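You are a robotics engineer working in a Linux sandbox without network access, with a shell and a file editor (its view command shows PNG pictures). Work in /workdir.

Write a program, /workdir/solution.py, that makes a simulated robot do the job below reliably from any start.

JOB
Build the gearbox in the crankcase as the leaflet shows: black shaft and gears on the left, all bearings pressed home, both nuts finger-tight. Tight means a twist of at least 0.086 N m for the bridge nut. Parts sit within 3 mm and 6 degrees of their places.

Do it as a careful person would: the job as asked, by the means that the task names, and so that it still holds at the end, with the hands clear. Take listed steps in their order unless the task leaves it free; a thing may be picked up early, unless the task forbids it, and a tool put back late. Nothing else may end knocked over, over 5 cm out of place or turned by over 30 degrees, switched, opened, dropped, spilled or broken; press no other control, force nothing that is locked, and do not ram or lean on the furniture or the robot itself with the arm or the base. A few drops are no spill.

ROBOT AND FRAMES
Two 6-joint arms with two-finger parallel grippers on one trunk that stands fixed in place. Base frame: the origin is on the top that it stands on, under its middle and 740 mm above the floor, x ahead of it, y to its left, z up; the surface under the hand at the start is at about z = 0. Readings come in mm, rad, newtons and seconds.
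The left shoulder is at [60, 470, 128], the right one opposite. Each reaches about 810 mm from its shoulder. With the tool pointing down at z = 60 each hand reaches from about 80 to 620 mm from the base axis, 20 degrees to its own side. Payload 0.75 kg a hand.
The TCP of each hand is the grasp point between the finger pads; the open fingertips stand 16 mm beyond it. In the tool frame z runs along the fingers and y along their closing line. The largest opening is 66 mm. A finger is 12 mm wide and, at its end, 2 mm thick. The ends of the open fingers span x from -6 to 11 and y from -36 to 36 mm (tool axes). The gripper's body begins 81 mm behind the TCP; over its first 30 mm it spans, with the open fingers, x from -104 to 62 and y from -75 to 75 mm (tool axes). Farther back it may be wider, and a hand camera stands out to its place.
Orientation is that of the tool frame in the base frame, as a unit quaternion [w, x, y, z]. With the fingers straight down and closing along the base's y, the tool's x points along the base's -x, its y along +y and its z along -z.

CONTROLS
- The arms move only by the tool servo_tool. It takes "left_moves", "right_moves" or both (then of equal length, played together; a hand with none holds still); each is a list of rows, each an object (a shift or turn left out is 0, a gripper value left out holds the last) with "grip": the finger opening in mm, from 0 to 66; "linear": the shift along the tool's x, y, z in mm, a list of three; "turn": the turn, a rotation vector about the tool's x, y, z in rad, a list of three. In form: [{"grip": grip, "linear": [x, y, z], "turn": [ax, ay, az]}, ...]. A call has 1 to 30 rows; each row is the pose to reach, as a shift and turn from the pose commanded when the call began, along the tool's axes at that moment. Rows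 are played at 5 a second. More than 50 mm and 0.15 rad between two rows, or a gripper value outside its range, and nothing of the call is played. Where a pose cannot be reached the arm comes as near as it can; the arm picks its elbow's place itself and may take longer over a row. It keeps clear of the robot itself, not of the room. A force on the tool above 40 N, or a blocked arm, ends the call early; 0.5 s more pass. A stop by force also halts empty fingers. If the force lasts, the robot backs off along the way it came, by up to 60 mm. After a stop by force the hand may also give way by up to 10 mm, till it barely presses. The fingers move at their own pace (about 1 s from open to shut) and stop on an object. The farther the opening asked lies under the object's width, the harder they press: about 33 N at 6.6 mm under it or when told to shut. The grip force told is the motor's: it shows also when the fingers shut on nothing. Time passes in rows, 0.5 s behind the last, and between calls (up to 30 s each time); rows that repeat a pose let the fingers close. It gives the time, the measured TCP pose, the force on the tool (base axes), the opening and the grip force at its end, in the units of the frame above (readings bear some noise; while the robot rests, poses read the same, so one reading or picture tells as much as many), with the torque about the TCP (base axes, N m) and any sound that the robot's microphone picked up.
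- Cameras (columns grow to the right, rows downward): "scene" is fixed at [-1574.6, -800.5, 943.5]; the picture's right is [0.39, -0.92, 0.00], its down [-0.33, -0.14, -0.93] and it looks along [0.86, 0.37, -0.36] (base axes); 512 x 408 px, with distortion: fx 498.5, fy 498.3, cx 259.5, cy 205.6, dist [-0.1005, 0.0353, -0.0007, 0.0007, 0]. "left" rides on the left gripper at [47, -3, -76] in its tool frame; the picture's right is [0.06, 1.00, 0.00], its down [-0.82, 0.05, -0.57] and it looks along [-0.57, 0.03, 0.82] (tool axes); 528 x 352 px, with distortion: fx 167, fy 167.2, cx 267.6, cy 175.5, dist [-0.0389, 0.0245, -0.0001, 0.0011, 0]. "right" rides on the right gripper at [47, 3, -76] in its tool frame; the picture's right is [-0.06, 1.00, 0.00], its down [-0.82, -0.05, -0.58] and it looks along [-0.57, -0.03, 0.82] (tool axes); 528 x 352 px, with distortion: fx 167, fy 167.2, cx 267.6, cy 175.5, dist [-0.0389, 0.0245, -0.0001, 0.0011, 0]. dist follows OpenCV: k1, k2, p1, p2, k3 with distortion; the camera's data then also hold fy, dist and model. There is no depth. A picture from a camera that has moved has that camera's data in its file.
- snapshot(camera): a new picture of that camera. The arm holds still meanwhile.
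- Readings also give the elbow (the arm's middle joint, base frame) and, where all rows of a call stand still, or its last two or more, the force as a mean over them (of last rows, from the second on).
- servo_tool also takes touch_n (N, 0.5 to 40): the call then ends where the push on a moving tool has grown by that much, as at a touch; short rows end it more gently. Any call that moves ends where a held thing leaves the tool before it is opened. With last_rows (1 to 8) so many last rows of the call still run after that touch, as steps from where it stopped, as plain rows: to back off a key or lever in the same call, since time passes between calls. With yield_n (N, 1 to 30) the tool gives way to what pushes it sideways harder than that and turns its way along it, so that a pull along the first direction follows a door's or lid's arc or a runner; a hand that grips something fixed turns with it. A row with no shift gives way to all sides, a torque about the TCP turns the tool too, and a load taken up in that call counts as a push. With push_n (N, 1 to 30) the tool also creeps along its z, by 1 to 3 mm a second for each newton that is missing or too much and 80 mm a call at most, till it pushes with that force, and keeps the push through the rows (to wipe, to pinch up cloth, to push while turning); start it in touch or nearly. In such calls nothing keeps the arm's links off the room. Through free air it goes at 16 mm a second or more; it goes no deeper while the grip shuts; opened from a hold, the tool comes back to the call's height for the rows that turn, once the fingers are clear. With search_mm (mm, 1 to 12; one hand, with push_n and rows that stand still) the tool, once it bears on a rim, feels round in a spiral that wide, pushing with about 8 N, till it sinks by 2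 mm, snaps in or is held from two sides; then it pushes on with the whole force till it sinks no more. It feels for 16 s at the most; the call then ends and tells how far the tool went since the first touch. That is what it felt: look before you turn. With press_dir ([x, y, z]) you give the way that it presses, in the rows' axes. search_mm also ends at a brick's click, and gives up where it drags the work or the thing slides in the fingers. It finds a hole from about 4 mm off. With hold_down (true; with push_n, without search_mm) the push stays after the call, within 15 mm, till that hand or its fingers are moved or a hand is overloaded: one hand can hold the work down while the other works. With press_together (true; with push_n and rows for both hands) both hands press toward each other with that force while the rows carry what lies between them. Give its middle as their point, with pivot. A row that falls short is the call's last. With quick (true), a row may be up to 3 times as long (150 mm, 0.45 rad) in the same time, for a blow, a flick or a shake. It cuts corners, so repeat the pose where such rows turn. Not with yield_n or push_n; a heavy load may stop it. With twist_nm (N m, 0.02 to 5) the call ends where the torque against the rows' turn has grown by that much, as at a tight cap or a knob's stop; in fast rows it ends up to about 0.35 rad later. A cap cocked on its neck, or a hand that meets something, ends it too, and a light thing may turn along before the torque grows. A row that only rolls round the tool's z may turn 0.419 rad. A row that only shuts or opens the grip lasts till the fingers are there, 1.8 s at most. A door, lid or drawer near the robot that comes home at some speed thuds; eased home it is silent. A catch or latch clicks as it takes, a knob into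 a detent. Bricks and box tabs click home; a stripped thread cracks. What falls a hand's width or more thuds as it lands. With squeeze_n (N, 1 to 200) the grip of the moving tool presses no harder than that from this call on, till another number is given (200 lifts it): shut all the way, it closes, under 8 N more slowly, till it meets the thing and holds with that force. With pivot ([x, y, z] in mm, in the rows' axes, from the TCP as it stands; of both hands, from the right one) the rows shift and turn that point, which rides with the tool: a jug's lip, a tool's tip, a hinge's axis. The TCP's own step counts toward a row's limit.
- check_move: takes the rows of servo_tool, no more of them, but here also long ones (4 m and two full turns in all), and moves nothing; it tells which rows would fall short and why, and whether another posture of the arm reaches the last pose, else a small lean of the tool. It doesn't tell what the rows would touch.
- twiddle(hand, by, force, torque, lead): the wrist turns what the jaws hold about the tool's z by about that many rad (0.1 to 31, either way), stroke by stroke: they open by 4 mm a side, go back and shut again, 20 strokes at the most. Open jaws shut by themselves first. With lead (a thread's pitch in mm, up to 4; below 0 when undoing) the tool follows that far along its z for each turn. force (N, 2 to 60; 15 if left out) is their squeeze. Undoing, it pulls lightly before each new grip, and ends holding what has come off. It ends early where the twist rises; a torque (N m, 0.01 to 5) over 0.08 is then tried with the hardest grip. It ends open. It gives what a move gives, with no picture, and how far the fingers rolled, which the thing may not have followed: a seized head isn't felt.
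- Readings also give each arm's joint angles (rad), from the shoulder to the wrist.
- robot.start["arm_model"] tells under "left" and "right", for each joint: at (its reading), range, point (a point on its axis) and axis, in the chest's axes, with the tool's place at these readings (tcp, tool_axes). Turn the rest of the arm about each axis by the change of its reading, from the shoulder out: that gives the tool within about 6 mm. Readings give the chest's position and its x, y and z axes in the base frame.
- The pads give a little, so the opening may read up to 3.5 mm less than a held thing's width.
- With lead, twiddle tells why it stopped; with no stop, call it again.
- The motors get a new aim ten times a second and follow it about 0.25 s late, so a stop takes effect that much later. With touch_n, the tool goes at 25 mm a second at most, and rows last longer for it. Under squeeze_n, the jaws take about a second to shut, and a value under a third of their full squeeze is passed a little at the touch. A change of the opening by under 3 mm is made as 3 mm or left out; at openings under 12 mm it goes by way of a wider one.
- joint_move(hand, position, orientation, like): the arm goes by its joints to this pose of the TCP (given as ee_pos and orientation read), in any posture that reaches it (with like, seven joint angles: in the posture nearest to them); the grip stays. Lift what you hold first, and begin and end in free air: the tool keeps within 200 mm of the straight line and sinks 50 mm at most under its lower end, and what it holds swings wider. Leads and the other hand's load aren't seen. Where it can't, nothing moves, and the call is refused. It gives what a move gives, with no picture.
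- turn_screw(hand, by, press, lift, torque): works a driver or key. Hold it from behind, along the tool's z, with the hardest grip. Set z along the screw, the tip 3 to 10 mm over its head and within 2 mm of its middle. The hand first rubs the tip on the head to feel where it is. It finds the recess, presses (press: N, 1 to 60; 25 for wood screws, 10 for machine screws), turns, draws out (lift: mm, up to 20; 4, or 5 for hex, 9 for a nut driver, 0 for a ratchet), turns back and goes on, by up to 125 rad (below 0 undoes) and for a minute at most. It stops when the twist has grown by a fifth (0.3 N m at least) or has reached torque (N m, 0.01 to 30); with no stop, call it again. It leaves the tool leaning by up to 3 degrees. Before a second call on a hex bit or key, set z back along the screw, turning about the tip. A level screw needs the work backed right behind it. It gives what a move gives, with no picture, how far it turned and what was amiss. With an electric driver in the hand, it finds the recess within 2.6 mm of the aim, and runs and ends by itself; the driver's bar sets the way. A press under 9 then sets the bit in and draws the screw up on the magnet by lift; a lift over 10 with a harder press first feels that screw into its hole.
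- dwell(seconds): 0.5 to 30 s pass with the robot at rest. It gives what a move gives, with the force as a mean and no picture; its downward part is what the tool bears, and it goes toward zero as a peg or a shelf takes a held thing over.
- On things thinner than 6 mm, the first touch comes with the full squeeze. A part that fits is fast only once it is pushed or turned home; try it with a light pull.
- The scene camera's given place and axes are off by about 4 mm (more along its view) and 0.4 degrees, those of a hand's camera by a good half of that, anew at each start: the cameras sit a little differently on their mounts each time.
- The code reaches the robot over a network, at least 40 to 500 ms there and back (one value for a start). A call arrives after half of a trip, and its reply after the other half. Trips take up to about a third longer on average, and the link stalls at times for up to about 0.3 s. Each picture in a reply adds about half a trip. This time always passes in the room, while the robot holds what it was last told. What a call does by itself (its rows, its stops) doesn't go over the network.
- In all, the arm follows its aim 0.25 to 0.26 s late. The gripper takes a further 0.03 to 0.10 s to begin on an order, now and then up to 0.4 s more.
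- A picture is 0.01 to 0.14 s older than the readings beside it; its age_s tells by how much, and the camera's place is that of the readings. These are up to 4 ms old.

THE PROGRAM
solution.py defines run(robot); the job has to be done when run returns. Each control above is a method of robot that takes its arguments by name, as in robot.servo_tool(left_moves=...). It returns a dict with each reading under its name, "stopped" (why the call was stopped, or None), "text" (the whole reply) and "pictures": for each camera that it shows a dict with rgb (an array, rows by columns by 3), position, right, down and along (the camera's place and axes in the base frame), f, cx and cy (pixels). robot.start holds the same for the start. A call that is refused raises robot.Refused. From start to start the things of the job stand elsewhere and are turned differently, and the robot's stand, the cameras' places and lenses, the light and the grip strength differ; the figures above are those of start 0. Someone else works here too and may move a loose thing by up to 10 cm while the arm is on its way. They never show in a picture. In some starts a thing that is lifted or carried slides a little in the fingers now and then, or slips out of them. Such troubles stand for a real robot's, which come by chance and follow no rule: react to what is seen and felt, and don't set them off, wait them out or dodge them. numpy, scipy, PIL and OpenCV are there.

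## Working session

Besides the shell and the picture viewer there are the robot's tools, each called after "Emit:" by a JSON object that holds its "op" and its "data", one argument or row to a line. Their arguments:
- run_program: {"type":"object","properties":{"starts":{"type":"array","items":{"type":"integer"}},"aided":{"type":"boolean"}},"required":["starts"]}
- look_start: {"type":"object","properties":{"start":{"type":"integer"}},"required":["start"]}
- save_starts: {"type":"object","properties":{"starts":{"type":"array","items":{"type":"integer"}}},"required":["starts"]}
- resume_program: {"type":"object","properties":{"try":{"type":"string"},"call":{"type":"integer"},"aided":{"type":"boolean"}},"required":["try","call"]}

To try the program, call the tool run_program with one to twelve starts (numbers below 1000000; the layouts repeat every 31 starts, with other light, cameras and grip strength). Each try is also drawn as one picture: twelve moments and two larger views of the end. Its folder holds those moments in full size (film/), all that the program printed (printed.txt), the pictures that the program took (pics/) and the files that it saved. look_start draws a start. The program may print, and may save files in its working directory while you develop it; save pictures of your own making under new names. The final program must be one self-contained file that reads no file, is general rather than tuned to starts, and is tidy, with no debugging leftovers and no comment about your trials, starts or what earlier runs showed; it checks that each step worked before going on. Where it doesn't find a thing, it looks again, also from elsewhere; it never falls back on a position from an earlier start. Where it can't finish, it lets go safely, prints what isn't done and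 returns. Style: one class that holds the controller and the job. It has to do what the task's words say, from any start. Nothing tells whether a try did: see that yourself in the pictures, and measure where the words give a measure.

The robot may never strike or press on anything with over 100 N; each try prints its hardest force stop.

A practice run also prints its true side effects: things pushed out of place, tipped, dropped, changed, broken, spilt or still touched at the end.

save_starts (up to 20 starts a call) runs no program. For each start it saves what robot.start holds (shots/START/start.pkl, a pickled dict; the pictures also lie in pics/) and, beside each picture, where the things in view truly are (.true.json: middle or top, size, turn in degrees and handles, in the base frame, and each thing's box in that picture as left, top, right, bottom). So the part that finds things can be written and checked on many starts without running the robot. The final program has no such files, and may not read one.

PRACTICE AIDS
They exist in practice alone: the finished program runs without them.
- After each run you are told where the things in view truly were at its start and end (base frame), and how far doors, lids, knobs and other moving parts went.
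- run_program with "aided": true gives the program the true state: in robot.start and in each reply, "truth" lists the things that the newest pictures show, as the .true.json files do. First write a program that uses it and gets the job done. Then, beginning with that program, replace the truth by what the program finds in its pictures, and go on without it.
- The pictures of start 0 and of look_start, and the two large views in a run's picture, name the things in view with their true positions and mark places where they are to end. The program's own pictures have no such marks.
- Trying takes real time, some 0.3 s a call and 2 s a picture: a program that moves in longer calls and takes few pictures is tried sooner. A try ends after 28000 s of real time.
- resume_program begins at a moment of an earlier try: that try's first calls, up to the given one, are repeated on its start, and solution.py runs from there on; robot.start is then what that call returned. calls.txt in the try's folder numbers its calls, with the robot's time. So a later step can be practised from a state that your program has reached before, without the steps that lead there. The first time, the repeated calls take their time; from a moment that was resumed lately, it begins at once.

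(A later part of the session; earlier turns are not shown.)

```bash
cd /workdir; cat src/10_head.py src/20_geometry.py src/22_parts.py src/25_solids.py
```

```text
"""Builds the gearbox of the leaflet with two soft arms and their hand cameras.

The arms first calibrate themselves on the crankcase's bolt holes and on the parts that lie on the
bench. Each part is then found, picked up, measured in the fingers, brought to its place and checked.
Lengths are in mm; a pose is a 4 x 4 matrix in the base frame.
"""
from itertools import islice, product
from types import SimpleNamespace as Record

import cv2
import numpy as np
from scipy import ndimage
from scipy.spatial import ConvexHull
from scipy.spatial.transform import Rotation

X, Y, Z = np.eye(3)
DOWN = np.diag([-1.0, 1.0, -1.0])

# The robot.
JOINTS = [0, 1, 3, 4, 5, 6]
DEAD_BAND = np.array([2.2, 11.0, 5.5, 1.0, 1.3, 1.3]) / 1000
STILL = np.array([.5, .7, .7, 1.3, 1.3, 3.0]) / 1000
REVERSAL = .003
STIFFNESS = np.array([43, 265, 227, 78, 37, 10.4]) * 1000
CALIBRATION_SPREAD = np.array([6, 6, 4, .008, .008] + [.05] * 6 + [2.5] * 3 + [.005] * 3)
CONTACT, BEARING, LAG = 8.0, 5.0, 2.0
WRIST, REACH = 200.0, 575.0
TIP, PAD_X = 16.0, 3.0
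OPEN, SHUT = 66.0, 2.0
FINGER = np.array([(x, y, z) for z, xs, ys in ((16, (-3, 9), (0, 2.5)), (0, (-9, 13), (1.5, 8)),
                                               (-47, (-27, 27), (7, 26)), (-75, (-21, 21), (7, 26)))
                   for x in xs for y in ys], float)
BODY = np.array([(x, y, -92, 19) for x in (-19, 4) for y in (-60, -40, -20, 0, 20, 40, 60)]
                + [(-60, 0, -118, 27), (-91, 0, -118, 27), (52, 0, -84, 15)]
                + [(0, 0, z, 44) for z in (-135, -168, -200)], float)
MARGIN, HOVER = 18.0, 35.0
PROBES = [(0, 0), (0, 0), (1, 0), (-1, 0), (0, 1), (0, -1), (2, 0), (-2, 0), (1.2, 1.2), (-1.2, -1.2), (1.2, -1.2), (-1.2, 1.2)]
ROUTE_HEIGHTS = (75, 150, 190)
LEANS = (.1, .3, .5, .7, .85, 1.0, 1.15, 1.3, 1.45, 1.6, 1.9, 2.5, -.15, -.35, -.8, -1.3, -1.6, -1.9)
SIDE_LEAN = .95
TWISTS = [.09 * count * way for count in range(1, 7) for way in (1, -1)]
SPLINES = np.array([12.5, 11, 9.8, 8.6])
ATTEMPTS = 12
MAP_STEP, VOXEL = 2.0, 2.5

# Stands of the left hand for the survey, at the crankcase and over the bench: x, y, yaw, lean and roll.
CASE_STANDS = [(20, 50, -.4, .1, 0), (40, 30, -1.6, 0, -.15), (-10, 20, .5, .25, .1), (10, 0, 1.6, 0, .15),
               (50, 70, -.9, .35, -.1), (0, 40, 2.4, .1, -.1)]
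BENCH_STANDS = [(200, 130, -2.9, .1, 0), (190, 260, -2.6, .1, .1), (290, 280, -.9, -.1, 0), (390, 260, .5, .1, -.1),
                (420, 330, -.4, .2, .1), (400, 420, 1.5, 0, -.1), (440, 520, .2, .15, 0), (320, 440, 2.4, .15, .1),
                (250, 590, 2.3, .1, 0), (300, 400, -1.7, .1, -.1), (220, 310, 2.8, .1, 0),
                (130, 270, 2.9, .1, 0), (120, 170, -2.3, .1, -.1)]
DEBUG = []

# How far a part may be from where it is thought to be: shifts and turns.
FLAT, ASKEW, SAME = (3, 3, .1, .002, .002, .1), (3, 3, 3, .1, .1, .1), (.2, .2, .1, .002, .002, .003)
IN_HAND, SHAFT_IN_HAND = (.5, .25, .5, .01, .05, .01), (.5, .25, .5, .01, .013, .01)
ON_AXIS, ANYHOW = (.3, .3, 2, .02, .02, .1), (5, 5, 5, .4, .4, .4)

# The crankcase in its own frame: the origin is on the bench, midway between the two seats.
BOLT_HOLES = np.array([[-57.44, 82.94], [-59.05, -10.28], [-45.32, -98.83], [45.74, -98.47], [64.94, -12.23],
                       [148.95, -2.72], [134.92, 80.09], [81.12, 96.39], [26.31, 103.8]])
CASE_WALL = np.array([(-59, 80), (-59, -75), (-48, -97), (-30, -104), (32, -104), (50, -96), (60, -75), (60, -14), (100, -23),
                      (130, -17), (150, -2), (160, 32), (150, 60), (135, 80), (135, 109), (80, 109), (81, 80), (66, 72),
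                      (50, 95), (26, 104), (-30, 104), (-48, 96)])
CASE_AHEAD = 280.0
RIM_Z, FLOOR_Z, PLATE_Z = 45.4, 30.0, 22.0
CASE_SLABS = [(0, 0, PLATE_Z, 2, 132, 224), (0, 0, FLOOR_Z, 20, 80, 168), (107, 88, FLOOR_Z, 2, 55, 42), (70, 30, FLOOR_Z, 2, 30, 80)]
SEAT_X, SEAT_Y, SEAT_Z = .25, 20.58, 38.5
CRANK, CRANK_HOLE = (107, 30, SEAT_Z), 15.0
STUD_Y, STUD_Z, PILLAR_Z = 82.3, 124.0, 100.0
BOARD_HOLE, BOARD_FOOT = 35.0, 7.5
PITCH, TORQUE, STROKE = 1.25, .13, 5.0

# The far side of the bench, where the leaflet stands and leans back.
FAR_BENCH = np.stack(np.meshgrid(np.arange(440, 720, 10), np.arange(-715, 720, 10), [0.0], indexing="ij"), -1)[:, :, 0]
LEAFLET_LEAN = .38

# Colours against the bench: log brightness, log red over green, log blue over green.
HOLE, SHADE = (-.7, .03, .03), (-.1, 0, 0)
STEEL, WHITE, BLACK = (.3, .12, .13), (.6, .12, .13), (-.7, .1, .1)
RED, YELLOW, BLUE = (-.1, .8, .1), (.25, .3, -.62), (0, -.22, .52)
STEEL_TEETH, BLACK_TEETH = (-.12, .07, .06), (-.55, .05, .05)
BENCH_TINT, DARK_TINT = ((-.6, -.06, -.06), (.4, .06, .06)), ((-9, -9, -9), (-.45, 9, 9))
STEEL_TINT, WOOD_TINT = ((-.5, .05, -.02), (9, .4, .4)), ((-.4, .25, -9), (9, 9, -.08))
PALE_TINT, BRASS_TINT = ((-.6, .06, -9), (9, 9, 9)), ((-.8, .05, -9), (9, 9, .03))
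ANY_TINT = (-9, 9)
COLOUR_WEIGHT, EDGE_AXES = np.float32([1, 2, 2]), np.float32([(.33, .33, .33), (3, -3, 0), (0, -3, 3)]).T
REDNESS, YELLOWNESS, BLUENESS = (1, -1, 0), (.5, .5, -1), (-1, 0, 1)
LIGHT, DARK = (.33, .33, .33), (-.33, -.33, -.33)


def unit(vector):
    return vector / np.linalg.norm(vector, axis=-1, keepdims=True)


def turn(vector):
    return cv2.Rodrigues(np.asarray(vector, float))[0]


def turn_vector(matrix):
    return Rotation.from_matrix(matrix).as_rotvec()


def pose(position=(0, 0, 0), axes=np.eye(3)):
    result = np.eye(4)
    result[:3, :3], result[:3, 3] = axes, position
    return result


def square(axes):
    u, _, vt = np.linalg.svd(np.array(axes, float).T)
    return u @ vt


def invert(frame):
    return pose(-frame[:3, 3] @ frame[:3, :3], frame[:3, :3].T)


def carry(frame, points):
    return np.asarray(points, float) @ frame[:3, :3].T + frame[:3, 3]


def shifted(frame, shift):
    return pose(frame[:3, 3] + shift, frame[:3, :3])


def nudged(frame, twist):
    """The frame, shifted by twist[:3] and turned about its own origin by twist[3:] (base axes)."""
    return pose(frame[:3, 3] + twist[:3], turn(twist[3:]) @ frame[:3, :3])


def difference(goal, frame):
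    return np.r_[goal[:3, 3] - frame[:3, 3], turn_vector(goal[:3, :3] @ frame[:3, :3].T)]


def tool_pose(position, yaw, lean=0.0):
    """Fingers down, the camera looking along yaw; a positive lean points the fingers that way, too."""
    return pose(position, turn(Z * yaw) @ turn(-Y * lean) @ DOWN)


def wrap(angle, period=2 * np.pi):
    return (angle + period / 2) % period - period / 2


def circle(count):
    angles = np.arange(count) * 2 * np.pi / count
    return np.c_[np.cos(angles), np.sin(angles), np.zeros(count)]


def grid(centre, half, step):
    steps = np.arange(-round(half / step), round(half / step) + 1) * step
    return np.asarray(centre, float) + np.stack(np.meshgrid(steps, steps, [0.0], indexing="ij"), -1)[:, :, 0]


def chain(arm, angles):
    """The tool's pose at these joint angles, and each joint's axis and a point on it."""
    rotation, shift, axes, points = np.eye(3), np.zeros(3), [], []
    for axis, point, angle in zip(arm.axes, arm.points, angles - arm.zero):
        axes.append(rotation @ axis)
        points.append(rotation @ point + shift)
        rotation = rotation @ turn(axis * angle)
        shift = points[-1] - rotation @ point
    return pose(shift, rotation) @ arm.tool, np.array(axes), np.array(points)


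def twists(axes, points, at):
    return np.c_[np.cross(axes, at - points), axes].T


def solve_chain(arm, goal, angles):
    """The joint angles near the given ones that reach the goal, or None."""
    angles = np.array(angles, float)
    for _ in range(25):
        tool, axes, points = chain(arm, angles)
        error = difference(goal, tool)
        if np.abs(error[:3]).max() < .005 and np.abs(error[3:]).max() < 2e-5:
            return angles
        step = np.linalg.lstsq(twists(axes, points, tool[:3, 3]), error, rcond=None)[0]
        angles += step / max(1, np.abs(step).max() / .5)
    return None


def mounting(arm):
    """Where the arm's foot truly stands, against where it is said to."""
    tilt = turn(np.r_[arm.calibration[3:5], 0])
    return pose(arm.calibration[:3] + arm.shoulder - tilt @ arm.shoulder, tilt)


def true_tool(arm, angles):
    return mounting(arm) @ chain(arm, angles + arm.calibration[5:11])[0]


def true_mount(arm):
    return arm.mount @ pose(arm.calibration[11:14], turn(arm.calibration[14:]))


def true_camera(arm, angles):
    """The hand camera's pose, and how it moves with each figure of the calibration."""
    foot = mounting(arm)
    tool, axes, points = chain(arm, angles + arm.calibration[5:11])
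    camera = foot @ tool @ true_mount(arm)
    slopes = np.zeros((6, len(arm.calibration)))
    slopes[:3, :3] = np.eye(3)
    slopes[:, 3:5] = twists(np.eye(3)[:2], carry(foot, arm.shoulder), camera[:3, 3])
    slopes[:, 5:11] = twists(axes @ foot[:3, :3].T, carry(foot, points), camera[:3, 3])
    slopes[:3, 11:14] = slopes[3:, 14:] = camera[:3, :3]
    return camera, slopes


def joint_angles(arm, goal, stretch=0.0):
    """The readings at which the tool truly has this pose, or None where it is out of the arm's easy reach."""
    goal = invert(mounting(arm)) @ goal
    wrist = carry(goal, -WRIST * Z) - arm.shoulder
    if np.linalg.norm(wrist) > REACH + stretch:
        return None
    seed = np.array([np.arctan2(wrist[1], wrist[0]) * arm.axes[0, 2], .2, 1.3, 0, 1.6, 0])
    tool, axes, _ = chain(arm, seed)
    seed[5] = np.arctan2(np.cross(tool[:3, 1], goal[:3, 1]) @ axes[5], tool[:3, 1] @ goal[:3, 1])
    angles = solve_chain(arm, goal, seed)
    if angles is None:
        return None
    angles -= arm.calibration[5:11]
    room = np.minimum(angles - arm.limits[:, 0], arm.limits[:, 1] - angles)
    return angles if room.min() > .14 - stretch / 150 else None


def rows_between(arm, start, goal, stride):
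    """How many rows a move between two sets of joint angles needs."""
    tools = [chain(arm, angles)[0] for angles in np.linspace(start, goal, 5)]
    steps = np.array([difference(after, before) for before, after in zip(tools, tools[1:])]) * 4
    return 1 + int(max(np.linalg.norm(steps[:, :3], axis=1).max() / stride,
                       np.linalg.norm(steps[:, 3:], axis=1).max() / .135))


def strain(arm, angles):
    """Grows as the arm stretches and its wrist twists, where it moves less exactly."""
    wrist = chain(arm, angles)[2][4] - arm.shoulder
    return (max(0, np.linalg.norm(wrist) - 440) / 90) ** 2 + .08 * angles[5] ** 2 + .3 * angles[3] ** 2


def heading(frame):
    return np.arctan2(frame[1, 0], frame[0, 0])


def tilt_of(frame):
    return np.arccos(np.clip(frame[2, 2], -1, 1))


def lies(frame):
    return frame[2, 2] < .7


def opening(site):
    return min(OPEN, PARTS[site.name].width + (7 if site.slant else 12))


def loop(corners, step):
    """Points at even steps round an anticlockwise polygon, and their outward normals."""
    corners = np.r_[corners, corners[:1]]
    along = np.r_[0, np.cumsum(np.linalg.norm(np.diff(corners, axis=0), axis=1))]
    marks = np.linspace(0, along[-1], int(along[-1] / step), endpoint=False) + step / 2
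    before, after = (np.array([np.interp(marks + lead, along, axis) for axis in corners.T]).T for lead in (-.2, .2))
    return np.c_[(before + after) / 2, np.cross(unit(after - before), Z)]


def bridge_face():
    rims = np.vstack([circle(48) * radius + X * side * x for x, radius in ((SEAT_Y, 20.7), (STUD_Y, 11)) for side in (1, -1)])
    holes = [circle(48) * radius + X * side * x for x, radius in ((SEAT_Y, 14), (STUD_Y, 4.1)) for side in (1, -1)]
    return np.vstack([loop(rims[ConvexHull(rims[:, :2]).vertices], 5)] + [loop(hole[::-1], 2.5) for hole in holes])


def sprocket_face():
    angles = np.arange(260) * 2 * np.pi / 260
    return loop(circle(260) * (30 - 7.3 * np.abs(np.sin(6.5 * angles)))[:, None] - 4 * Z, 2.3)


def kind_of(profile, width, depth, count=1, length=0.0, bands=None, rings=(), tint=ANY_TINT, bore=0.0, face=None, wall=0.0,
            pad=PAD_X, sure=.9, proof=.42):
    """profile: (radius, depth under the top) at the end of each section; length draws it out sideways.
    width, depth and pad: where the fingertips grip it. bands: the top face's colours out to each radius.
    rings: the colour axis and radii of its clearest bands. tint: the range of its colours.
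    face: a plate's outline, and wall: its thickness. sure: the score from which a silhouette is taken for it.
    proof: the share of its outline that has to show in its place."""
    return Record(profile=profile, radius=max(profile)[0], height=profile[-1][1], width=width, depth=depth, count=count,
                  length=length, bands=bands, rings=rings, tint=tint, bore=bore, face=face, wall=wall, pad=pad, sure=sure, proof=proof)


def bearing(radius, height, depth, seal, axis, inner, outer):
    return kind_of([(radius, height)], 2 * radius, depth, 2, rings=[(axis, inner, outer)],
                   bands=[(5.8, HOLE), (inner, STEEL), (outer, seal), (radius, STEEL)])


def gear(radius, body, paint, axis, inner, outer):
    bands = [(8.6, HOLE), (inner, body), (outer, paint), (radius, BLACK_TEETH if body == BLACK else STEEL_TEETH)]
    return kind_of([(radius, 12)], 2 * radius, 8, bands=bands, rings=[(axis, inner, outer)] + [(axis, 8.6, outer)] * (paint == WHITE))


PARTS = {
    "large bearing": bearing(16, 10, 5.5, BLACK, DARK, 9.6, 13.23),
    "small bearing": bearing(14, 8, 4.5, RED, REDNESS, 8.19, 12.5),
    "white gear": gear(30.5, STEEL, WHITE, LIGHT, 21.6, 26.18),
    "red silver gear": gear(27, STEEL, RED, REDNESS, 18.11, 22.68),
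    "red black gear": gear(17.3, BLACK, RED, REDNESS, 10.25, 13.43),
    "yellow silver gear": gear(24.5, STEEL, YELLOW, YELLOWNESS, 15.56, 19.78),
    "yellow black gear": gear(20, BLACK, YELLOW, YELLOWNESS, 10.89, 15.75),
    "blue silver gear": gear(21.7, STEEL, BLUE, BLUENESS, 13.08, 17.04),
    "blue black gear": gear(22.5, BLACK, BLUE, BLUENESS, 13.32, 18.45),
    "spacer": kind_of([(11.3, .6), (12, 7.4), (11.3, 8)], 24, 5, 2, bore=8.7, tint=BRASS_TINT),
    "sprocket": kind_of([(10, 4), (29.8, 12)], 59, 9, face=sprocket_face(), wall=6, tint=BRASS_TINT, pad=1),
    "nut": kind_of([(6.3, .7), (6.8, 8.2), (8.3, 10)], 13.5, 5, 2, bore=4.2, tint=DARK_TINT, pad=0, sure=1.1),
    "bridge": kind_of([(20.5, 10)], 41, 7, length=145, tint=STEEL_TINT, face=bridge_face()),
    "board": kind_of([(22, 16)], 44, 0, length=84, tint=WOOD_TINT, wall=16,
                     face=loop(np.array([(60, 22, 0), (-60, 22, 0), (-60, -22, 0), (60, -22, 0)]), 4)),
    "main shaft": kind_of([(4.7, .9), (5.9, 15), (7.4, 16), (8.3, 60), (13.4, 71.3), (10.5, 74.5), (5.8, 83)], 17, 38,
                          tint=DARK_TINT, proof=.58),
    "output shaft": kind_of([(3.8, 2), (5.8, 28.7), (7.5, 29.8), (8.45, 85.5), (10.5, 88.5), (6, 97)], 17, 46,
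                            tint=PALE_TINT),
}
RINGED = [name for name in PARTS if PARTS[name].rings]
SHAPED = ["board", "bridge", "sprocket", "main shaft", "output shaft", "spacer", "nut"]


def step_of(name, y, top, mouth, over=0.0, floor=None, depth=None, release=.5, slack=LAG, mesh=-9.0, stuck=5.0,
            leans=(0, .15, .3, .45), upright=4, relay=7, probe=(1.3, 1.3)):
    """y and top: the part's place in the crankcase. mouth: the height at which its foot meets what takes it.
    over: what it has to be carried over. floor: what the fingertips stay over. depth: how deep they grip it.
    release and slack: how far over its place it is let go. mesh: from this height down, teeth may stop it.
    leans: the tool's; upright and relay: the costs of leaning and of setting it down on the way.
    probe: the steps, across and along the fingers' closing line, by which its place is felt for."""
    kind = PARTS[name]
    return Record(name=name, place=pose((SEAT_X, y, top), turn(Z * np.pi / 2)), entry=mouth + kind.height - top,
                  rise=max(mouth + 6, over) + kind.height + 12 - top, floor=floor, depth=depth or kind.depth,
                  slant=False, release=release, slack=slack, stuck=stuck, begun=False, probe=probe, mesh=mesh,
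                  leans=leans, upright=upright, relay=relay)


def leaflet_steps():
    """The steps of the leaflet, in its order."""
    ends = {-SEAT_Y: 128.5, SEAT_Y: 114.5}
    gears = [("white gear", -SEAT_Y, 55)] + [(f"{colour} {body} gear", y, top)
                                             for colour, top in (("red", 67), ("yellow", 79), ("blue", 91))
                                             for body, y in (("silver", -SEAT_Y), ("black", SEAT_Y))]
    pressed = {"depth": 3.7, "leans": (0, .1, .2, .3), "upright": 30, "probe": (.65, .65)}
    return ([step_of("large bearing", y, 40, SEAT_Z, floor=SEAT_Z, slack=1.3, stuck=3.8, **pressed) for y in ends]
            + [step_of(name, y, ends[y], 40, 50, leans=(0, .15, .3, .45, .6, .75, .9, 1.0), upright=1, relay=20, slack=3.5,
                       probe=(2.6, 1.6))
               for name, y in zip(("output shaft", "main shaft"), ends)]
            + [step_of(name, y, top, 99.5, ends[y], mesh=14) for name, y, top in gears]
            + [step_of("spacer", y, 99, 99.5, ends[y]) for y in ends]
            + [step_of("bridge", 0, 110, STUD_Z, max(ends.values()))]
            + [step_of("small bearing", y, 112, ends[y], floor=110, slack=4, stuck=7.5, **pressed) for y in ends]
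            + [step_of("nut", y, 120, STUD_Z, release=8.5, slack=2.5, stuck=11, leans=(0,)) for y in (-STUD_Y, STUD_Y)]
            + [step_of("sprocket", -SEAT_Y, 124, ends[-SEAT_Y], leans=(0,), probe=(.8, .8))])


def thing_of(name, frame, floor=None, rise=HOVER, slant=False):
    """A part where it lies. floor: what the fingertips stay over. rise: how far it has to be lifted.
    slant: whether the hand comes and goes along its own axis, to get under what overhangs."""
    return Record(name=name, frame=frame, floor=floor, rise=rise, slant=slant)


def solid(frame, radius, height, length=0.0, width=0.0):
    """A body under the frame's origin: an upright cylinder, drawn out along x by length and along y by width."""
    return np.r_[invert(frame @ pose(-Z * height / 2))[:3].ravel(), length / 2, width / 2, height / 2, radius]


def sections(kind):
    """(radius, top, bottom) of each section of a part, as depths under its top."""
    return [(radius, top, bottom) for (_, top), (radius, bottom) in zip([(0, 0)] + kind.profile, kind.profile)]


def solids_of(kind, frame):
    return [solid(frame @ pose(-Z * top), radius, bottom - top, kind.length) for radius, top, bottom in sections(kind)]


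def case_solids(case):
    """The crankcase's wall, its floor, and what stands on them."""
    posts = [(x, y, RIM_Z, 7) for x, y in BOLT_HOLES] + [(*CRANK[:2], FLOOR_Z, 50), (*CRANK, 29)]
    for side in (1, -1):
        posts += [(0, side * SEAT_Y, SEAT_Z - 3, 20), (0, side * STUD_Y, PILLAR_Z, 10), (0, side * STUD_Y, STUD_Z, 4)]
    found = [solid(case @ pose((x, y, top)), radius, top) for x, y, top, radius in posts]
    found += [solid(case @ pose((x, y, top)), radius, top, *size) for x, y, top, radius, *size in CASE_SLABS]
    for start, end in zip(CASE_WALL, np.roll(CASE_WALL, 1, 0)):
        frame = pose((*(start + end) / 2, RIM_Z), turn(Z * np.arctan2(*(end - start)[::-1])))
        found.append(solid(case @ frame, 3.5, RIM_Z, np.linalg.norm(end - start)))
    return found


def posts_of(case):
    """The tops of the two shafts and the two studs."""
    return carry(case, [(0, y, STUD_Z) for y in (-STUD_Y, -SEAT_Y, SEAT_Y, STUD_Y)])


def gaps_from(points, solids):
    """For each solid, the points' distances from it."""
    frames = solids[:, :12].reshape(-1, 3, 4)
    over = np.abs(frames[..., :3] @ points.reshape(-1, 3).T + frames[..., 3:]) - solids[:, 12:15, None]
    aside, above = np.hypot(*np.maximum(over[:, :2], 0).transpose(1, 0, 2)) - solids[:, 15:], over[:, 2]
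    gaps = np.hypot(np.maximum(aside, 0), np.maximum(above, 0)) + np.minimum(np.maximum(aside, above), 0)
    return gaps.reshape(len(solids), *points.shape[:-1])


def gaps_to(points, solids):
    """Each point's distance from the nearest solid."""
    return gaps_from(points, np.asarray(solids)).min(0)


def clearance(balls, solids):
    """The least gap between balls (x, y, z, radius) and solids."""
    return (gaps_to(balls[:, :3], solids) - balls[:, 3]).min()


def middle(kind, frame):
    return carry(frame, -Z * kind.height / 2)


def lowest(kind, frame):
    """The height of a part's lowest point."""
    drop = max(depth * frame[2, 2] + radius * np.hypot(*frame[2, :2]) for radius, *ends in sections(kind) for depth in ends)
    return frame[2, 3] - drop - abs(frame[2, 0]) * kind.length / 2


def resting(kind, point, yaw=0.0, tilt=0.0):
    """The pose of a part whose middle is over the point and whose lowest point is level with it."""
    frame = pose(point, turn(Z * yaw) @ turn(Y * tilt)) @ pose(Z * kind.height / 2)
    return shifted(frame, Z * (point[2] - lowest(kind, frame)))


def side_tilt(kind):
    """The tilt at which a part lies on its side."""
    return min(np.radians(range(75, 106)), key=lambda tilt: middle(kind, resting(kind, 0 * Z, 0, tilt))[2])


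def reversible(kind):
    return kind.profile[0][0] == kind.profile[-1][0]


def righted(kind, frame):
    """The same pose of a part, given with the upper face as its top if both are alike, and with a level y axis."""
    centre = pose(middle(kind, frame), frame[:3, :3])
    if reversible(kind) and frame[2, 2] < 0:
        centre = centre @ pose(axes=turn(X * np.pi))
    if not kind.length:
        centre[:3, :3] = turn(Z * np.arctan2(centre[1, 2], centre[0, 2])) @ turn(Y * tilt_of(centre))
    return centre @ pose(Z * kind.height / 2)


def stances(kind):
    """All the ways in which a part may be turned, as poses with its middle at the origin."""
    step = min(.4, 9 / np.hypot(kind.radius + kind.length / 2, kind.height / 2))
    if kind.length:
        angles = product(np.arange(0, 3.1, step), (0, .2, -.2), (0, .4, -.4))
    else:
        most = np.pi / 2 if reversible(kind) else np.pi
        angles = [(yaw, tilt, 0) for tilt in np.linspace(0, most, 1 + round(most / step))
                  for yaw in np.linspace(0, 2 * np.pi, max(1, round(2 * np.pi * np.sin(tilt) / step)), endpoint=False)]
    return [pose(axes=Rotation.from_euler("ZYX", turns).as_matrix()) @ pose(Z * kind.height / 2) for turns in angles]


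def fingers(width):
    """The corners of the two fingers in the tool's frame."""
    one = FINGER + Y * width / 2
    return np.array([one, one * (1, -1, 1)])


def tip_height(tool, width):
    return carry(tool, fingers(width))[..., 2].min()


def grip_pose(kind, frame, yaw, way, floor=None):
    """The tool's pose with the pads on a part's axis, and how far it had to be raised to keep them off the floor."""
    tool = frame @ tool_pose(-Z * way.depth, yaw, way.lean) @ pose((-kind.pad, 0, -TIP))
    lift = (floor or lowest(kind, frame)) + 1.5 - tip_height(tool, kind.width)
    return shifted(tool, Z * max(lift, -3 if lies(frame) else 0)), max(lift, 0)


def offset_of(step, frame):
    """A part's pose against the step's place, or None where it is not on the way into it."""
    offset = invert(step.frame) @ frame
    return offset if np.hypot(*middle(PARTS[step.name], offset)[:2]) < 3 and -3 < offset[2, 3] < step.entry + 4 else None


def toppled(thing):
    """Whether a part that is to lie flat is on its side or its head."""
    return lies(thing.frame) and "shaft" not in thing.name


def way_out(site, tool):
    """The direction in which a part is lifted from its site."""
    return -tool[:3, 2] / max(.6, -tool[2, 2]) if site.slant else Z


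def carry_balls(frame, balls):
    return np.c_[carry(frame, balls[:, :3]), balls[:, 3]]


def hand_balls(width):
    """Balls that fill the gripper, in the tool's frame."""
    cuts, balls = FINGER.reshape(-1, 4, 3)[::-1], []
    for z in (15, 10, 4, -4, -14, -28, -44, -62):
        x0, y0, x1, y1 = (np.interp(z, cuts[:, 0, 2], cuts[:, corner, axis]) for corner in (0, 3) for axis in (0, 1))
        radius = (y1 - y0) / 2
        balls += [(x, side * (width + y0 + y1) / 2, z, radius)
                  for x in np.linspace(x0 + radius, x1 - radius, 4) for side in (1, -1)]
    return np.r_[balls, BODY]


def balls_of(kind):
    """Balls that fill a part, in its own frame."""
    balls = []
    for radius, top, bottom in sections(kind):
        size = min(radius, (bottom - top) / 2)
        balls += [(*(point + (x, 0, -depth)), size) for point in circle(12 if size < radius else 1) * (radius - size)
                  for x in np.linspace(-kind.length / 2, kind.length / 2, 1 + int(kind.length / 20))
                  for depth in np.linspace(top + size, bottom - size, 1 + int((bottom - top) / 13))]
    return np.array(balls)


def arm_balls(arm, angles, hand):
    """The hand's balls and those of the forearm, in the base frame."""
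    tool, _, points = chain(arm, angles + arm.calibration[5:11])
    forearm = np.c_[np.linspace(points[2], points[4], 6)[1:-1], np.full(4, 40.0)]
    return carry_balls(mounting(arm), np.r_[carry_balls(tool, hand), forearm])
```

```bash
cd /workdir; head -c 29000 src/30_vision.py
```

```text
def camera_of(picture):
    return pose(picture["position"], square([picture["right"], picture["down"], picture["along"]]))


def distort(lens, points):
    k1, k2, p1, p2, k3 = lens.distortion
    x, y = points[..., 0], points[..., 1]
    r = x * x + y * y
    gain = 1 + r * (k1 + r * (k2 + r * k3))
    return np.stack([x * gain + 2 * p1 * x * y + p2 * (r + 2 * x * x),
                     y * gain + p1 * (r + 2 * y * y) + 2 * p2 * x * y], -1)


def project(view, points):
    local = carry(invert(view.camera), points)
    flat = np.clip(local[..., :2] / np.maximum(local[..., 2:], 1e-3), -2.5, 2.5)
    return distort(view.lens, flat) * view.lens.focal + view.lens.centre


def sample(view, image, points, outside=0.0):
    pixels = project(view, points).astype(np.float32)
    return cv2.remap(image, pixels[..., 0], pixels[..., 1], cv2.INTER_CUBIC, borderValue=(outside,) * 3)


def in_sight(view, points):
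    """Whether these points fall in the picture and clear of the fingers."""
    pixels = np.rint(project(view, points)).astype(int)
    rows, columns = view.clear.shape
    return view.clear[pixels[..., 1].clip(0, rows - 1), pixels[..., 0].clip(0, columns - 1)]


def unscreened(view, points):
    """Whether none of the gearbox's parts stands between these points and the camera."""
    sights = points[:, None] + unit(view.camera[:3, 3] - points)[:, None] * np.arange(4, 110, 5)[:, None]
    centres = sights.mean(0)
    near = gaps_from(centres, view.screens).min(1) < np.linalg.norm(sights - centres, axis=2).max()
    return (gaps_from(sights, view.screens[near]) > 0).all((0, 2))


def rays_to(view, points):
    return unit(carry(invert(view.camera), points))


def on_plane(camera, rays, frame):
    """Where the camera's rays meet the frame's xy plane, in that frame."""
    local = invert(frame) @ camera
    rays = rays @ local[:3, :3].T
    return local[:3, 3] - rays * (local[2, 3] / rays[..., 2:])


def radii(half, step):
    return np.linalg.norm(grid((0, 0, 0), half, step), axis=2)


def correlate(image, kernel):
    return cv2.filter2D(image, -1, kernel.astype(np.float32), borderType=cv2.BORDER_CONSTANT)


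def peaks(score, points, floor, apart):
    """The score's local maxima over the floor, best first, as (score, point) to a fraction of a cell."""
    found = []
    is_peak = (score == ndimage.maximum_filter(score, apart)) & (score > floor)
    for i, j in np.argwhere(is_peak[1:-1, 1:-1]) + 1:
        point = points[i, j].copy()
        for di, dj in ((1, 0), (0, 1)):
            before, here, after = score[i - di, j - dj], score[i, j], score[i + di, j + dj]
            point += (points[i + di, j + dj] - points[i, j]) * (after - before) / (4 * here - 2 * before - 2 * after + 1e-6)
        found.append((float(score[i, j]), point))
    return sorted(found, key=lambda entry: -entry[0])


def channel(view, axis):
    return view.rgb @ np.float32(axis)


def log_colours(rgb):
    logs = np.log(rgb + 20)
    return np.dstack([logs.mean(2), logs[..., 0] - logs[..., 1], logs[..., 2] - logs[..., 1]])


def against_bench(rgb):
    """The picture's colours less those of the green bench around each pixel."""
    colours = log_colours(rgb)
    smooth = cv2.GaussianBlur(colours, (0, 0), 1.5)
    green = (smooth[..., 1] < -.08) & (smooth[..., 2] < -.04) & (smooth[..., 2] > -.45) & (smooth[..., 0] > 4.1)
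    typical = np.median(colours[green], 0) if green.sum() > 300 else np.float32([4.9, -.14, -.15])
    bench = (np.abs(smooth - typical) < (.5, .06, .06)).all(2).astype(np.float32)[..., None]
    weight = cv2.GaussianBlur(bench, (0, 0), 20)[..., None]
    return colours - (cv2.GaussianBlur(colours * bench, (0, 0), 20) + .02 * typical) / (weight + .02)


def likeness(colours, pattern, window):
    """At each cell: the cosine between the colours under the window and the pattern, and their ratio."""
    colours, pattern = colours * COLOUR_WEIGHT, pattern * COLOUR_WEIGHT * window[..., None]
    common = sum(correlate(np.ascontiguousarray(colours[..., k]), pattern[..., k]) for k in range(3))
    power = np.maximum(correlate((colours ** 2).sum(2), window), 1e-3)
    own = (pattern ** 2).sum()
    return common / np.sqrt(power * own), common / own


def tinted(colours, tint):
    return ((colours > tint[0]) & (colours < tint[1])).all(2).astype(np.float32)


def seen_from_above(view, points):
    return in_sight(view, points) & (unit(points - view.camera[:3, 3])[..., 2] < -.6)


def rings_in(view, names, centre, half, step=1.4):
    """The ringed parts that lie flat within a square, as (name, score, frame)."""
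    points = grid(np.add(centre, 9 * Z), half + 36, step)
    colours, usable = sample(view, view.colours, points), seen_from_above(view, points)
    found = []
    for name in names:
        kind = PARTS[name]
        distance = radii(kind.radius + 2, step)
        pattern = np.full(distance.shape + (3,), SHADE, np.float32)
        for radius, colour in kind.bands[::-1]:
            pattern[distance < radius] = colour
        window = distance < kind.radius + 2
        score, strength = likeness(colours, cv2.GaussianBlur(pattern, (0, 0), 1.1 / step), window)
        whole = correlate(usable.astype(np.float32), window / window.sum()) > .9
        for value, point in peaks(score * whole * (strength > .5), points, .76, 9):
            top = pose(np.add(centre, Z * kind.height))
            point = carry(top, on_plane(view.camera, rays_to(view, point), top))
            found.append((name, value, resting(kind, np.r_[point[:2], centre[2]])))
    kept = []
    for name, value, frame in sorted(found, key=lambda entry: -entry[1] - .002 * PARTS[entry[0]].radius):
        if all(np.linalg.norm(frame[:2, 3] - other[:2, 3]) > .8 * (PARTS[name].radius + PARTS[rival].radius)
               for rival, _, other in kept):
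            kept.append((name, value, frame))
    return kept


def merit(view, points):
    """How well a view shows these points."""
    sight = points - view.camera[:3, 3]
    distance = np.linalg.norm(sight, axis=-1)
    return in_sight(view, points) * np.maximum(-sight[..., 2] / distance - .5, 0) * (250 / distance) ** 2


def fuse(views, tint, points):
    """The share of the views in which these points have that tint; NaN where fewer than two show them."""
    total, weight, count = np.zeros((3,) + points.shape[:-1], np.float32)
    for view in views:
        near = np.ix_(*map(np.unique, np.nonzero(np.abs(points - view.camera[:3, 3]).max(2) < 380)))
        if points[near].size:
            worth = merit(view, points[near])
            total[near] += worth * sample(view, tinted(view.colours, tint), points[near])
            weight[near] += worth
            count[near] += worth > 0
    return np.where(count > 1, total / (weight + 1e-9), np.nan)


def cross_section(kind, frame, points):
    """The points' distances from a part; under zero within it."""
    if not kind.length:
        return gaps_to(points, solids_of(kind, frame))
    sides = ConvexHull(carry(frame, kind.face[:, :3])[:, :2]).equations
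    return (points[..., :2] @ sides[:, :2].T + sides[:, 2]).max(-1)


def shapes_in(views, kind, tilt, points):
    """Where on a grid a part that rests at that tilt fills a patch of its tint, as (score, frame)."""
    yaws = np.arange(0, 3.1 if kind.length else 6.2 if tilt else .1, np.pi / 24)
    stances = [resting(kind, 0 * Z, yaw, tilt) for yaw in yaws]
    rise, size = 2 * middle(kind, stances[0])[2], np.hypot(kind.length / 2 + kind.radius, kind.height / 2) + 8
    levels = np.linspace(0, rise, 1 + 2 * max(1, int(rise / 14)))[1::2]
    slices, found = np.array([fuse(views, kind.tint, points + Z * level) for level in levels]), []
    surely, maybe = np.nan_to_num(slices), np.nan_to_num(slices, nan=1)
    for stance in stances:
        cuts = cross_section(kind, stance, np.array([grid(Z * level, size, MAP_STEP) for level in levels]))
        inside, around = (cuts < 0) & (radii(size, MAP_STEP) >= (0 if tilt else kind.bore)), (cuts > 2.5) & (cuts < 7)
        score = sum(map(correlate, surely, inside / inside.sum())) - sum(map(correlate, maybe, around / around.sum()))
        if score.max() > .4:
            found += [(value, shifted(stance, point)) for value, point in peaks(score, points, .4, 13)]
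    return found


def distinct(kind, shapes):
    """The shapes, best first, without those that are much like a better one."""
    kept = []
    for score, frame in sorted(shapes, key=lambda shape: -shape[0]):
        if all(np.linalg.norm(middle(kind, frame) - middle(kind, other)) > 10 + kind.height / 4 or frame[:3, 2] @ other[:3, 2] < .5
               for other in kept):
            kept.append(frame)
            yield score, frame


def edges(view, image, points, normals, span):
    """For each point: how far along its normal the image rises most steeply, and how steeply."""
    steps = np.arange(-span, span + .1, .25)
    values = sample(view, image, points[:, None] + normals[:, None] * steps[:, None])
    slopes = ndimage.gaussian_filter1d(values, 1.3, axis=1, order=1, mode="nearest") * 4
    rows, best = np.arange(len(points)), slopes[:, 1:-1].argmax(1) + 1
    before, here, after = slopes[rows, best - 1], slopes[rows, best], slopes[rows, best + 1]
    offsets = steps[best] + .25 * (after - before) / np.maximum(4 * here - 2 * before - 2 * after, 1e-6)
    sound = (here >= before) & (here >= after) & in_sight(view, points)
    return np.where(sound, offsets, 0), np.where(sound, here, 0)


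def ring_rays(view, ring, frame, span=1.75, count=32):
    """Rays to the middle line of a coloured ring that lies about in the frame's xy plane."""
    axis, inner, outer = ring
    image, spokes = channel(view, axis), circle(count) @ frame[:3, :3].T
    inside, rise = edges(view, image, frame[:3, 3] + spokes * inner, spokes, span)
    outside, fall = edges(view, image, frame[:3, 3] + spokes * outer, -spokes, span)
    contrast = np.minimum(rise, fall)
    good = (contrast > max(3, .35 * np.percentile(contrast, 80))) & (np.abs(inside + outside) < 1.5)
    middle = (inner + inside + outer - outside) / 2
    return rays_to(view, frame[:3, 3] + spokes * middle[:, None])[good]


def robust(errors, scale):
    return 1 / np.sqrt(1 + (errors / scale) ** 2)


def plane_slopes(camera, points, normals, up=Z):
    """How points seen on a plane move along their normals when the camera shifts and turns."""
    sight = points - camera[:3, 3]
    along = normals - up * ((normals * sight).sum(1) / (sight @ up))[:, None]
    return np.c_[along, np.cross(sight, along)]


def fit_ring(view, ring, frame, restraint, spans=(2.5, 1.5, 1.5)):
    """The pose of a ring near the frame, and the share of it that shows there."""
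    radius, start, change = (ring[1] + ring[2]) / 2, frame, np.zeros(6)
    for span in spans:
        rays = ring_rays(view, ring, frame, span)
        if len(rays) < 12:
            return frame, 0.0
        for _ in range(4):
            seen = on_plane(view.camera, rays, frame)
            errors = np.linalg.norm(seen, axis=1) - radius
            along = plane_slopes(invert(frame) @ view.camera, seen, unit(seen))[:, :3]
            weights = robust(errors, .4) / .2
            slopes = np.r_[np.c_[along, np.cross(seen, along)] * weights[:, None], restraint]
            change += np.linalg.lstsq(slopes, np.r_[errors * weights, -restraint @ change], rcond=None)[0]
            frame = start @ pose(change[:3], turn(change[3:]))
    return frame, (np.abs(errors) < .45).sum() / 26


def meets(kind, eye, points):
    """Whether the lines of sight from the eye through these points meet a turned part (all in its frame)."""
    rays, hit = points - eye, np.zeros(points.shape[:-1], bool)
    nearest = -(rays[..., :2] @ eye[:2]) / (rays[..., :2] ** 2).sum(-1)
    for radius, top, bottom in sections(kind):
        ends = np.sort([(-depth - eye[2]) / (rays[..., 2] + 1e-9) for depth in (top, bottom)], 0)
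        hit |= np.linalg.norm(eye[:2] + rays[..., :2] * np.clip(nearest, *ends)[..., None], axis=-1) < radius
    return hit


def turned_outline(kind, eye):
    """Points on a turned part's outline as the eye sees it, and their outward normals (all in its frame)."""
    marks, bearing = [], np.arctan2(eye[1], eye[0])
    for radius, top, bottom in sections(kind):
        opened = np.arccos(min(1, radius / np.hypot(*eye[:2])))
        for side in (turn(Z * (bearing + opened))[:, 0], turn(Z * (bearing - opened))[:, 0]):
            marks += [np.r_[side * radius - Z * depth, side] for depth in np.arange(top + 1.5, bottom - 1, 2.5)]
        spokes = circle(int(3 * radius))
        for depth, way in ((top, Z), (bottom, -Z)):
            rim = spokes * radius - Z * depth
            across = unit(np.cross(np.cross(Z, spokes), rim - eye))
            marks += list(np.c_[rim, across * np.sign((across * (spokes + way)).sum(1))[:, None]])
    marks = np.array(marks)
    return marks[~meets(kind, eye, marks[:, :3] + .3 * marks[:, 3:]) & ~meets(kind, eye, marks[:, :3] + 2 * marks[:, 3:])]


def bore_outline(kind, eye):
    """The same for what shows through its bore."""
    spokes, depths = np.tile(circle(24), (2, 1)), np.repeat([.4, kind.height - .4], 24)
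    rim = spokes * kind.bore - Z * depths[:, None]
    rays = rim - .3 * spokes - eye
    other_end = eye + rays * ((depths - kind.height - eye[2]) / rays[:, 2])[:, None]
    return np.c_[rim, unit(np.cross(np.cross(Z, spokes), rays))][np.linalg.norm(other_end[:, :2], axis=1) < kind.bore]


def plate_outline(kind, eye):
    """The same for a plate: the foot of the walls that face the eye, and the top of the others."""
    normals = kind.face[:, 3:]
    points = kind.face[:, :3] - Z * kind.wall * (((eye - kind.face[:, :3]) * normals).sum(1) > 0)[:, None]
    return np.c_[points, unit(np.cross(np.cross(normals, Z), points - eye))]


def outline(view, kind, frame):
    eye = carry(invert(frame), view.camera[:3, 3])
    marks = turned_outline(kind, eye) if kind.face is None else plate_outline(kind, eye)
    if kind.bore:
        marks = np.r_[marks, bore_outline(kind, eye)]
    return carry(frame, marks[:, :3]), marks[:, 3:] @ frame[:3, :3].T


def shown_face(view, kind, frame):
    """The pose of that face of a ringed part which the view shows, if it shows one well."""
    facing = unit(view.camera[:3, 3] - middle(kind, frame)) @ frame[:3, 2]
    return frame @ pose(-Z * kind.height * (facing < 0)) if kind.rings and abs(facing) > .3 else None


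def colour_edges(view, points, normals, span):
    """For each point: how far along its normal the colour changes most, and how much."""
    steps = np.arange(-span - .5, span + .6, .25)
    line = points[:, None] + normals[:, None] * steps[:, None]
    rgb = sample(view, view.rgb, line).clip(0) + 20
    colours = rgb @ EDGE_AXES / rgb.mean((1, 2), keepdims=True)
    slopes = np.linalg.norm(ndimage.gaussian_filter1d(colours, 2, axis=1, order=1, mode="nearest"), axis=2) * 4
    best = (slopes * (1 - .3 * (steps / span) ** 2)).argmax(1).clip(1, len(steps) - 2)
    before, here, after = (slopes[np.arange(len(points)), best + k] for k in (-1, 0, 1))
    offsets = steps[best] + np.clip(.25 * (after - before) / np.maximum(4 * here - 2 * before - 2 * after, 1e-6), -.3, .3)
    return offsets, here * (np.abs(offsets) < span)


def outline_edges(view, kind, frame, span):
    """A row for each point of a part's outline that shows: how it moves with the part, the offset and the strength
    of the picture's edge there, and whether the part's tint lies within."""
    grain = max(1, np.linalg.norm(middle(kind, frame) - view.camera[:3, 3]) / 130)
    face = shown_face(view, kind, frame)
    if face is None:
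        points, normals = outline(view, kind, frame)
        offsets, strength = colour_edges(view, points, normals * grain, span)
    else:
        (axis, inner, outer), spokes = kind.rings[0], circle(32) @ face[:3, :3].T
        points, spokes = face[:3, 3] + np.r_[spokes * inner, spokes * outer], np.r_[spokes, -spokes]
        normals = unit(np.cross(np.cross(face[:3, 2], spokes), points - view.camera[:3, 3]))
        normals *= np.sign((normals * spokes).sum(1))[:, None]
        offsets, strength = edges(view, channel(view, axis) / view.rgb.mean(), points, normals * grain, span)
    filled = tinted(sample(view, view.colours, (points - 2 * normals)[None]), kind.tint)[0]
    shown = in_sight(view, points) & unscreened(view, points)
    points, normals = carry(invert(frame), points), normals @ frame[:3, :3] / grain
    return np.c_[normals, np.cross(points, normals), offsets, strength, filled][shown]


def fit_outline(views, kind, frame, restraint):
    """The pose near the frame at which a part's outline lies on the pictures' edges, and the share that does."""
    start, change = frame, np.zeros(6)
    for span in (4, 2.5, 1.5, 1.5) if len(views) == 1 else (6, 4, 2.5, 1.5, 1.5):
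        rows = np.vstack([outline_edges(view, kind, frame, span) for view in views])
        if len(rows) < 12:
            return frame, 0.0
        slopes, (offsets, strength, filled), step = rows[:, :6], rows[:, 6:].T, np.zeros(6)
        for _ in range(5):
            misses = offsets - slopes @ step
            weights = np.clip(strength / .08 - .2, 0, 1) * robust(misses, span / 4) ** 2
            step += np.linalg.lstsq(np.r_[slopes * weights[:, None], restraint],
                                    np.r_[misses * weights, -restraint @ (change + step)], rcond=None)[0]
        change += step
        frame = start @ pose(change[:3], turn(change[3:]))
    good, normals = (np.abs(misses) < .6) & (strength > .06), slopes[:, :3]
    some, whole = (part.T @ part + .2 * np.eye(3) for part in (normals[good], normals))
    weakest_way = np.linalg.eigvals(np.linalg.solve(whole, some)).real.min()
    return frame, (good.mean() + weakest_way) / 2 * min(1, .3 + filled.mean())


def restraint_of(frame, spread, pivot):
    """What a shift and turn in the frame cost, the spread being along and about the pivot's axes."""
    local = invert(pivot) @ frame
    rows = np.kron(np.eye(2), local[:3, :3])
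    rows[:3, 3:] = np.cross(local[:3, 3], local[:3, :3].T).T
    return rows / np.array(spread)[:, None]


def best_fit(views, kind, frames, spread, pivot=None):
    """The pose of a part that is about in one of these frames, and how well it fits.

    Poses far beyond the spread, or from frames after the first, have to fit clearly better."""
    if kind is PARTS["sprocket"]:
        frames = [frame @ pose(axes=turn(Z * quarter * np.pi / 26)) for frame in frames for quarter in (0, 1, -1, 2)]
    fits = []
    for index, (frame, slack) in enumerate([(frames[0], 1)] + [(frame, 5) for frame in frames]):
        restraint = restraint_of(frame, spread, pose(frame[:3, 3]) if pivot is None else pivot) / slack
        if kind.rings and len(views) == 1 and unit(carry(invert(frame), views[0].camera[:3, 3]))[2] > .45:
            fitted, share = max((fit_ring(views[0], ring, frame, restraint) for ring in kind.rings), key=lambda fit: fit[1])
        else:
            fitted, share = fit_outline(views, kind, frame, restraint)
        fits.append((share - .1 * min(index, 2), fitted, share))
    return max(fits, key=lambda fit: fit[0])[1:]


def measure(view, kind, frames, spread, pivot=None):
    """That pose, if it fits well enough, else None."""
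    fitted, share = best_fit([view], kind, frames, spread, pivot)
    return fitted if share > .42 else None


def agreement(views, kind, frame, spread):
    """A part's pose, put right in the clearest of the views, and how well two of them bear it out."""
    clearest = sorted(views, key=lambda view: -merit(view, middle(kind, frame)))[:4]
    fitted, _ = best_fit(clearest, kind, [frame], spread)
    return fitted, sum(sorted(best_fit([view], kind, [fitted], SAME)[1] for view in clearest)[-2:]) / 2


def telling_image(view, kind):
    """The picture in the colour of a part's ring, or its colours and where they are the part's; NaN on the fingers."""
    if kind.rings:
        image = channel(view, kind.rings[0][0]) / view.rgb.mean()
    else:
        image = np.dstack([view.colours * COLOUR_WEIGHT, tinted(view.colours, kind.tint)])
    image = cv2.GaussianBlur(image, (0, 0), .8)
    image[~view.clear] = np.nan
    return image


def prominence(view, image, kind, frame, shifts):
    """How clearly a part's ring or outline stands out in that image, for each shift of its frame."""
    if kind.rings:
        face, (_, inner, outer) = shown_face(view, kind, frame), kind.rings[0]
        if face is None:
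            return np.zeros(len(shifts))
        ring, *beside = (sample(view, image, shifts[:, None] + carry(face, circle(16) * radius))
                         for radius in ((inner + outer) / 2, inner - 2, outer + 2))
        return np.nan_to_num(np.clip((ring - np.maximum(*beside)) / .2, -.3, 1)).mean(1)
    points, normals = (marks[np.linspace(0, len(marks) - 1, 24, dtype=int)] for marks in outline(view, kind, frame))
    inside, outside = (sample(view, image, shifts[:, None] + points + normals * step) for step in (-1.8, 2.5))
    contrast = np.minimum(np.linalg.norm((inside - outside)[..., :3], axis=2) / .3, 1)
    return np.nan_to_num(contrast * inside[..., 3] * (1 - outside[..., 3] / 2)).mean(1)


def strays_in(views, kind, point, half, solids, posts):
    """Where within half of a point a part shows that has come to rest on the solids or on a post, as (score, frame)."""
    size = half + np.hypot(kind.radius + kind.length / 2, kind.height / 2)
    cells = grid(point * (1, 1, 0), size, VOXEL)[:, :, None] + Z * np.arange(-10, 165, VOXEL)[:, None]
    within = (np.abs(cells - point)[..., :2].max(-1) < half) & (cells[..., 2] > 0) & (cells[..., 2] < 140)
    bulky = solids[(solids[:, 15] > 9) | (solids[:, 14] < 6) | (solids[:, 12] > 0)]
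    gaps = np.array([gaps_to(layer, np.r_[bulky, [solid(pose(), 3000, 100)]]) for layer in cells])
    on_post = np.linalg.norm(cells[..., None, :2] - posts[:, :2], axis=-1).min(-1) < VOXEL
    images, found = [telling_image(view, kind) for view in views], []
    for stance in stances(kind):
        free = within.copy()
        for *offset, size in np.unique(np.rint(carry_balls(stance, balls_of(kind)) / (VOXEL, VOXEL, VOXEL, 1)), axis=0):
            free &= np.roll(gaps > size - 1.3, -np.array(offset, int), (0, 1, 2))
        places = cells[free & (on_post | ~np.roll(free, 1, 2))]
        tiles = (places[:, :2] - cells[0, 0, 0, :2]) // 90 @ (1, 100)
        for tile in (places[tiles == number] for number in np.unique(tiles)):
            centre = tile.mean(0)
            scores = [prominence(view, image, kind, shifted(stance, centre), tile - centre) for view, image in zip(views, images)]
            score = np.sort(scores, 0)[-3:].mean(0)
            found.append((score.max(), shifted(stance, tile[score.argmax()])))
    return found


def dark_dots(view, centre, half, floor=.78):
    """Bolt holes: dark dots on a light ground, on the level of the centre."""
    points, distance = grid(centre, half + 7, .6), radii(6, .6)
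    grey = sample(view, channel(view, LIGHT), points)
    window = distance < 6
    dot = cv2.GaussianBlur((distance > 2.6).astype(np.float32), (0, 0), 1.2)
    dot = (dot - dot[window].mean()) * window
    mean = correlate(grey, window / window.sum())
    spread = np.sqrt(np.maximum(correlate(grey * grey, window) - mean ** 2 * window.sum(), 1))
    common = correlate(grey, dot)
    score = common / spread / np.linalg.norm(dot) * (common / (dot ** 2).sum() > .3 * mean + 10)
    inside = (np.abs(points - centre).max(2) < half + .7) & in_sight(view, points)
    return [point for _, point in peaks(score * inside, points, floor, 13)]


def refine_camera(view, rays, points, spread):
    """The camera's pose that puts the rays on the points, within spread of its present one; the misses."""
    change, level = np.zeros(6), pose(Z * points[0, 2])
    for _ in range(8):
        camera = nudged(view.camera, change)
        seen = carry(level, on_plane(camera, rays, level))
        misses = np.linalg.norm(seen - points, axis=1)
        weights = np.tile(robust(misses, max(.4, 2 * np.median(misses))) / .2, 2)
        slopes = np.vstack([plane_slopes(camera, seen, np.tile(axis, (len(seen), 1))) for axis in (X, Y)])
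        errors = (points - seen)[:, :2].T.ravel()
        change += np.linalg.lstsq(np.r_[slopes * weights[:, None], np.diag(1 / np.array(spread))],
                                  np.r_[errors * weights, -change / spread], rcond=None)[0]
    return nudged(view.camera, change), misses


def match_bolt_holes(view, centre, half):
    """Finds the crankcase's pattern of holes unaided: its rough frame and {hole number: ray}, or None."""
    dots = np.array(dark_dots(view, np.r_[centre[:2], RIM_Z], half)[:40]).reshape(-1, 3)
    seen, model = dots[:, :2] @ (1, 1j), BOLT_HOLES @ (1, 1j)
    guesses = []
    for a, b in zip(*np.triu_indices(len(model), 1)):
        scales = (seen[None] - seen[:, None]) / (model[b] - model[a])
        for i, j in np.argwhere((np.abs(np.log(np.abs(scales) + 1e-9)) < .25) & (np.abs(np.angle(scales)) < .8)):
            gaps = np.abs((model - model[a])[:, None] * scales[i, j] + seen[i] - seen)
            guesses.append((np.exp(-(gaps.min(1) / 9) ** 2).sum(), gaps))
    for _, gaps in sorted(guesses, key=lambda guess: -guess[0])[:8]:
        holes = np.flatnonzero(gaps.min(1) < 14)
        if len(holes) < 5:
            continue
        matches = gaps.argmin(1)[holes]
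        scale, origin = np.polyfit(model[holes], seen[matches], 1)
        case = pose((origin.real, origin.imag, 0), turn(Z * np.angle(scale)))
        rays = rays_to(view, dots[matches])
        _, misses = refine_camera(view, rays, bolt_holes(case)[holes], [40] * 3 + [.15] * 3)
        if (misses < .8).sum() >= 5:
            return case, {hole: ray for hole, ray, miss in zip(holes, rays, misses) if miss < .8}
    return None


def bolt_holes(case):
    return carry(case, np.c_[BOLT_HOLES, np.full(len(BOLT_HOLES), RIM_Z)])


def track_bolt_holes(view, case, reach):
    """{hole number: ray} for the holes that show within reach of where they should."""
    rays = {}
    for number, hole in enumerate(bolt_holes(case)):
        sight = hole - view.camera[:3, 3]
        if unit(sight)[2] < -.5 and np.linalg.norm(sight) < 380 and in_sight(view, hole):
            dots = dark_dots(view, hole, reach)
            if dots:
                rays[number] = rays_to(view, dots[0])
    return rays


def clear_of(view, bodies):
    """Which pixels are well clear of the picture's border and of these convex bodies, given by their corners."""
    mask = np.ones(view.rgb.shape[:2], np.uint8)
    for corners in bodies:
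        cv2.fillConvexPoly(mask, np.rint(cv2.convexHull(project(view, corners).astype(np.float32))).astype(np.int32), 0)
    mask[[0, -1]] = mask[:, [0, -1]] = 0
    return cv2.erode(mask, np.ones((5, 5), np.uint8)) > 0


def clear_of_fingers(view):
    both = carry(view.camera @ invert(true_mount(view.arm)), fingers(view.width))
    return clear_of(view, [finger[first:first + 8] for finger in both for first in (0, 4, 8)])


class Failure(Exception):
    """A step that did not work, and how many of its attempts that uses up."""

    def __init__(self, text, weight=1):
        super().__init__(text)
        self.weight = weight
```

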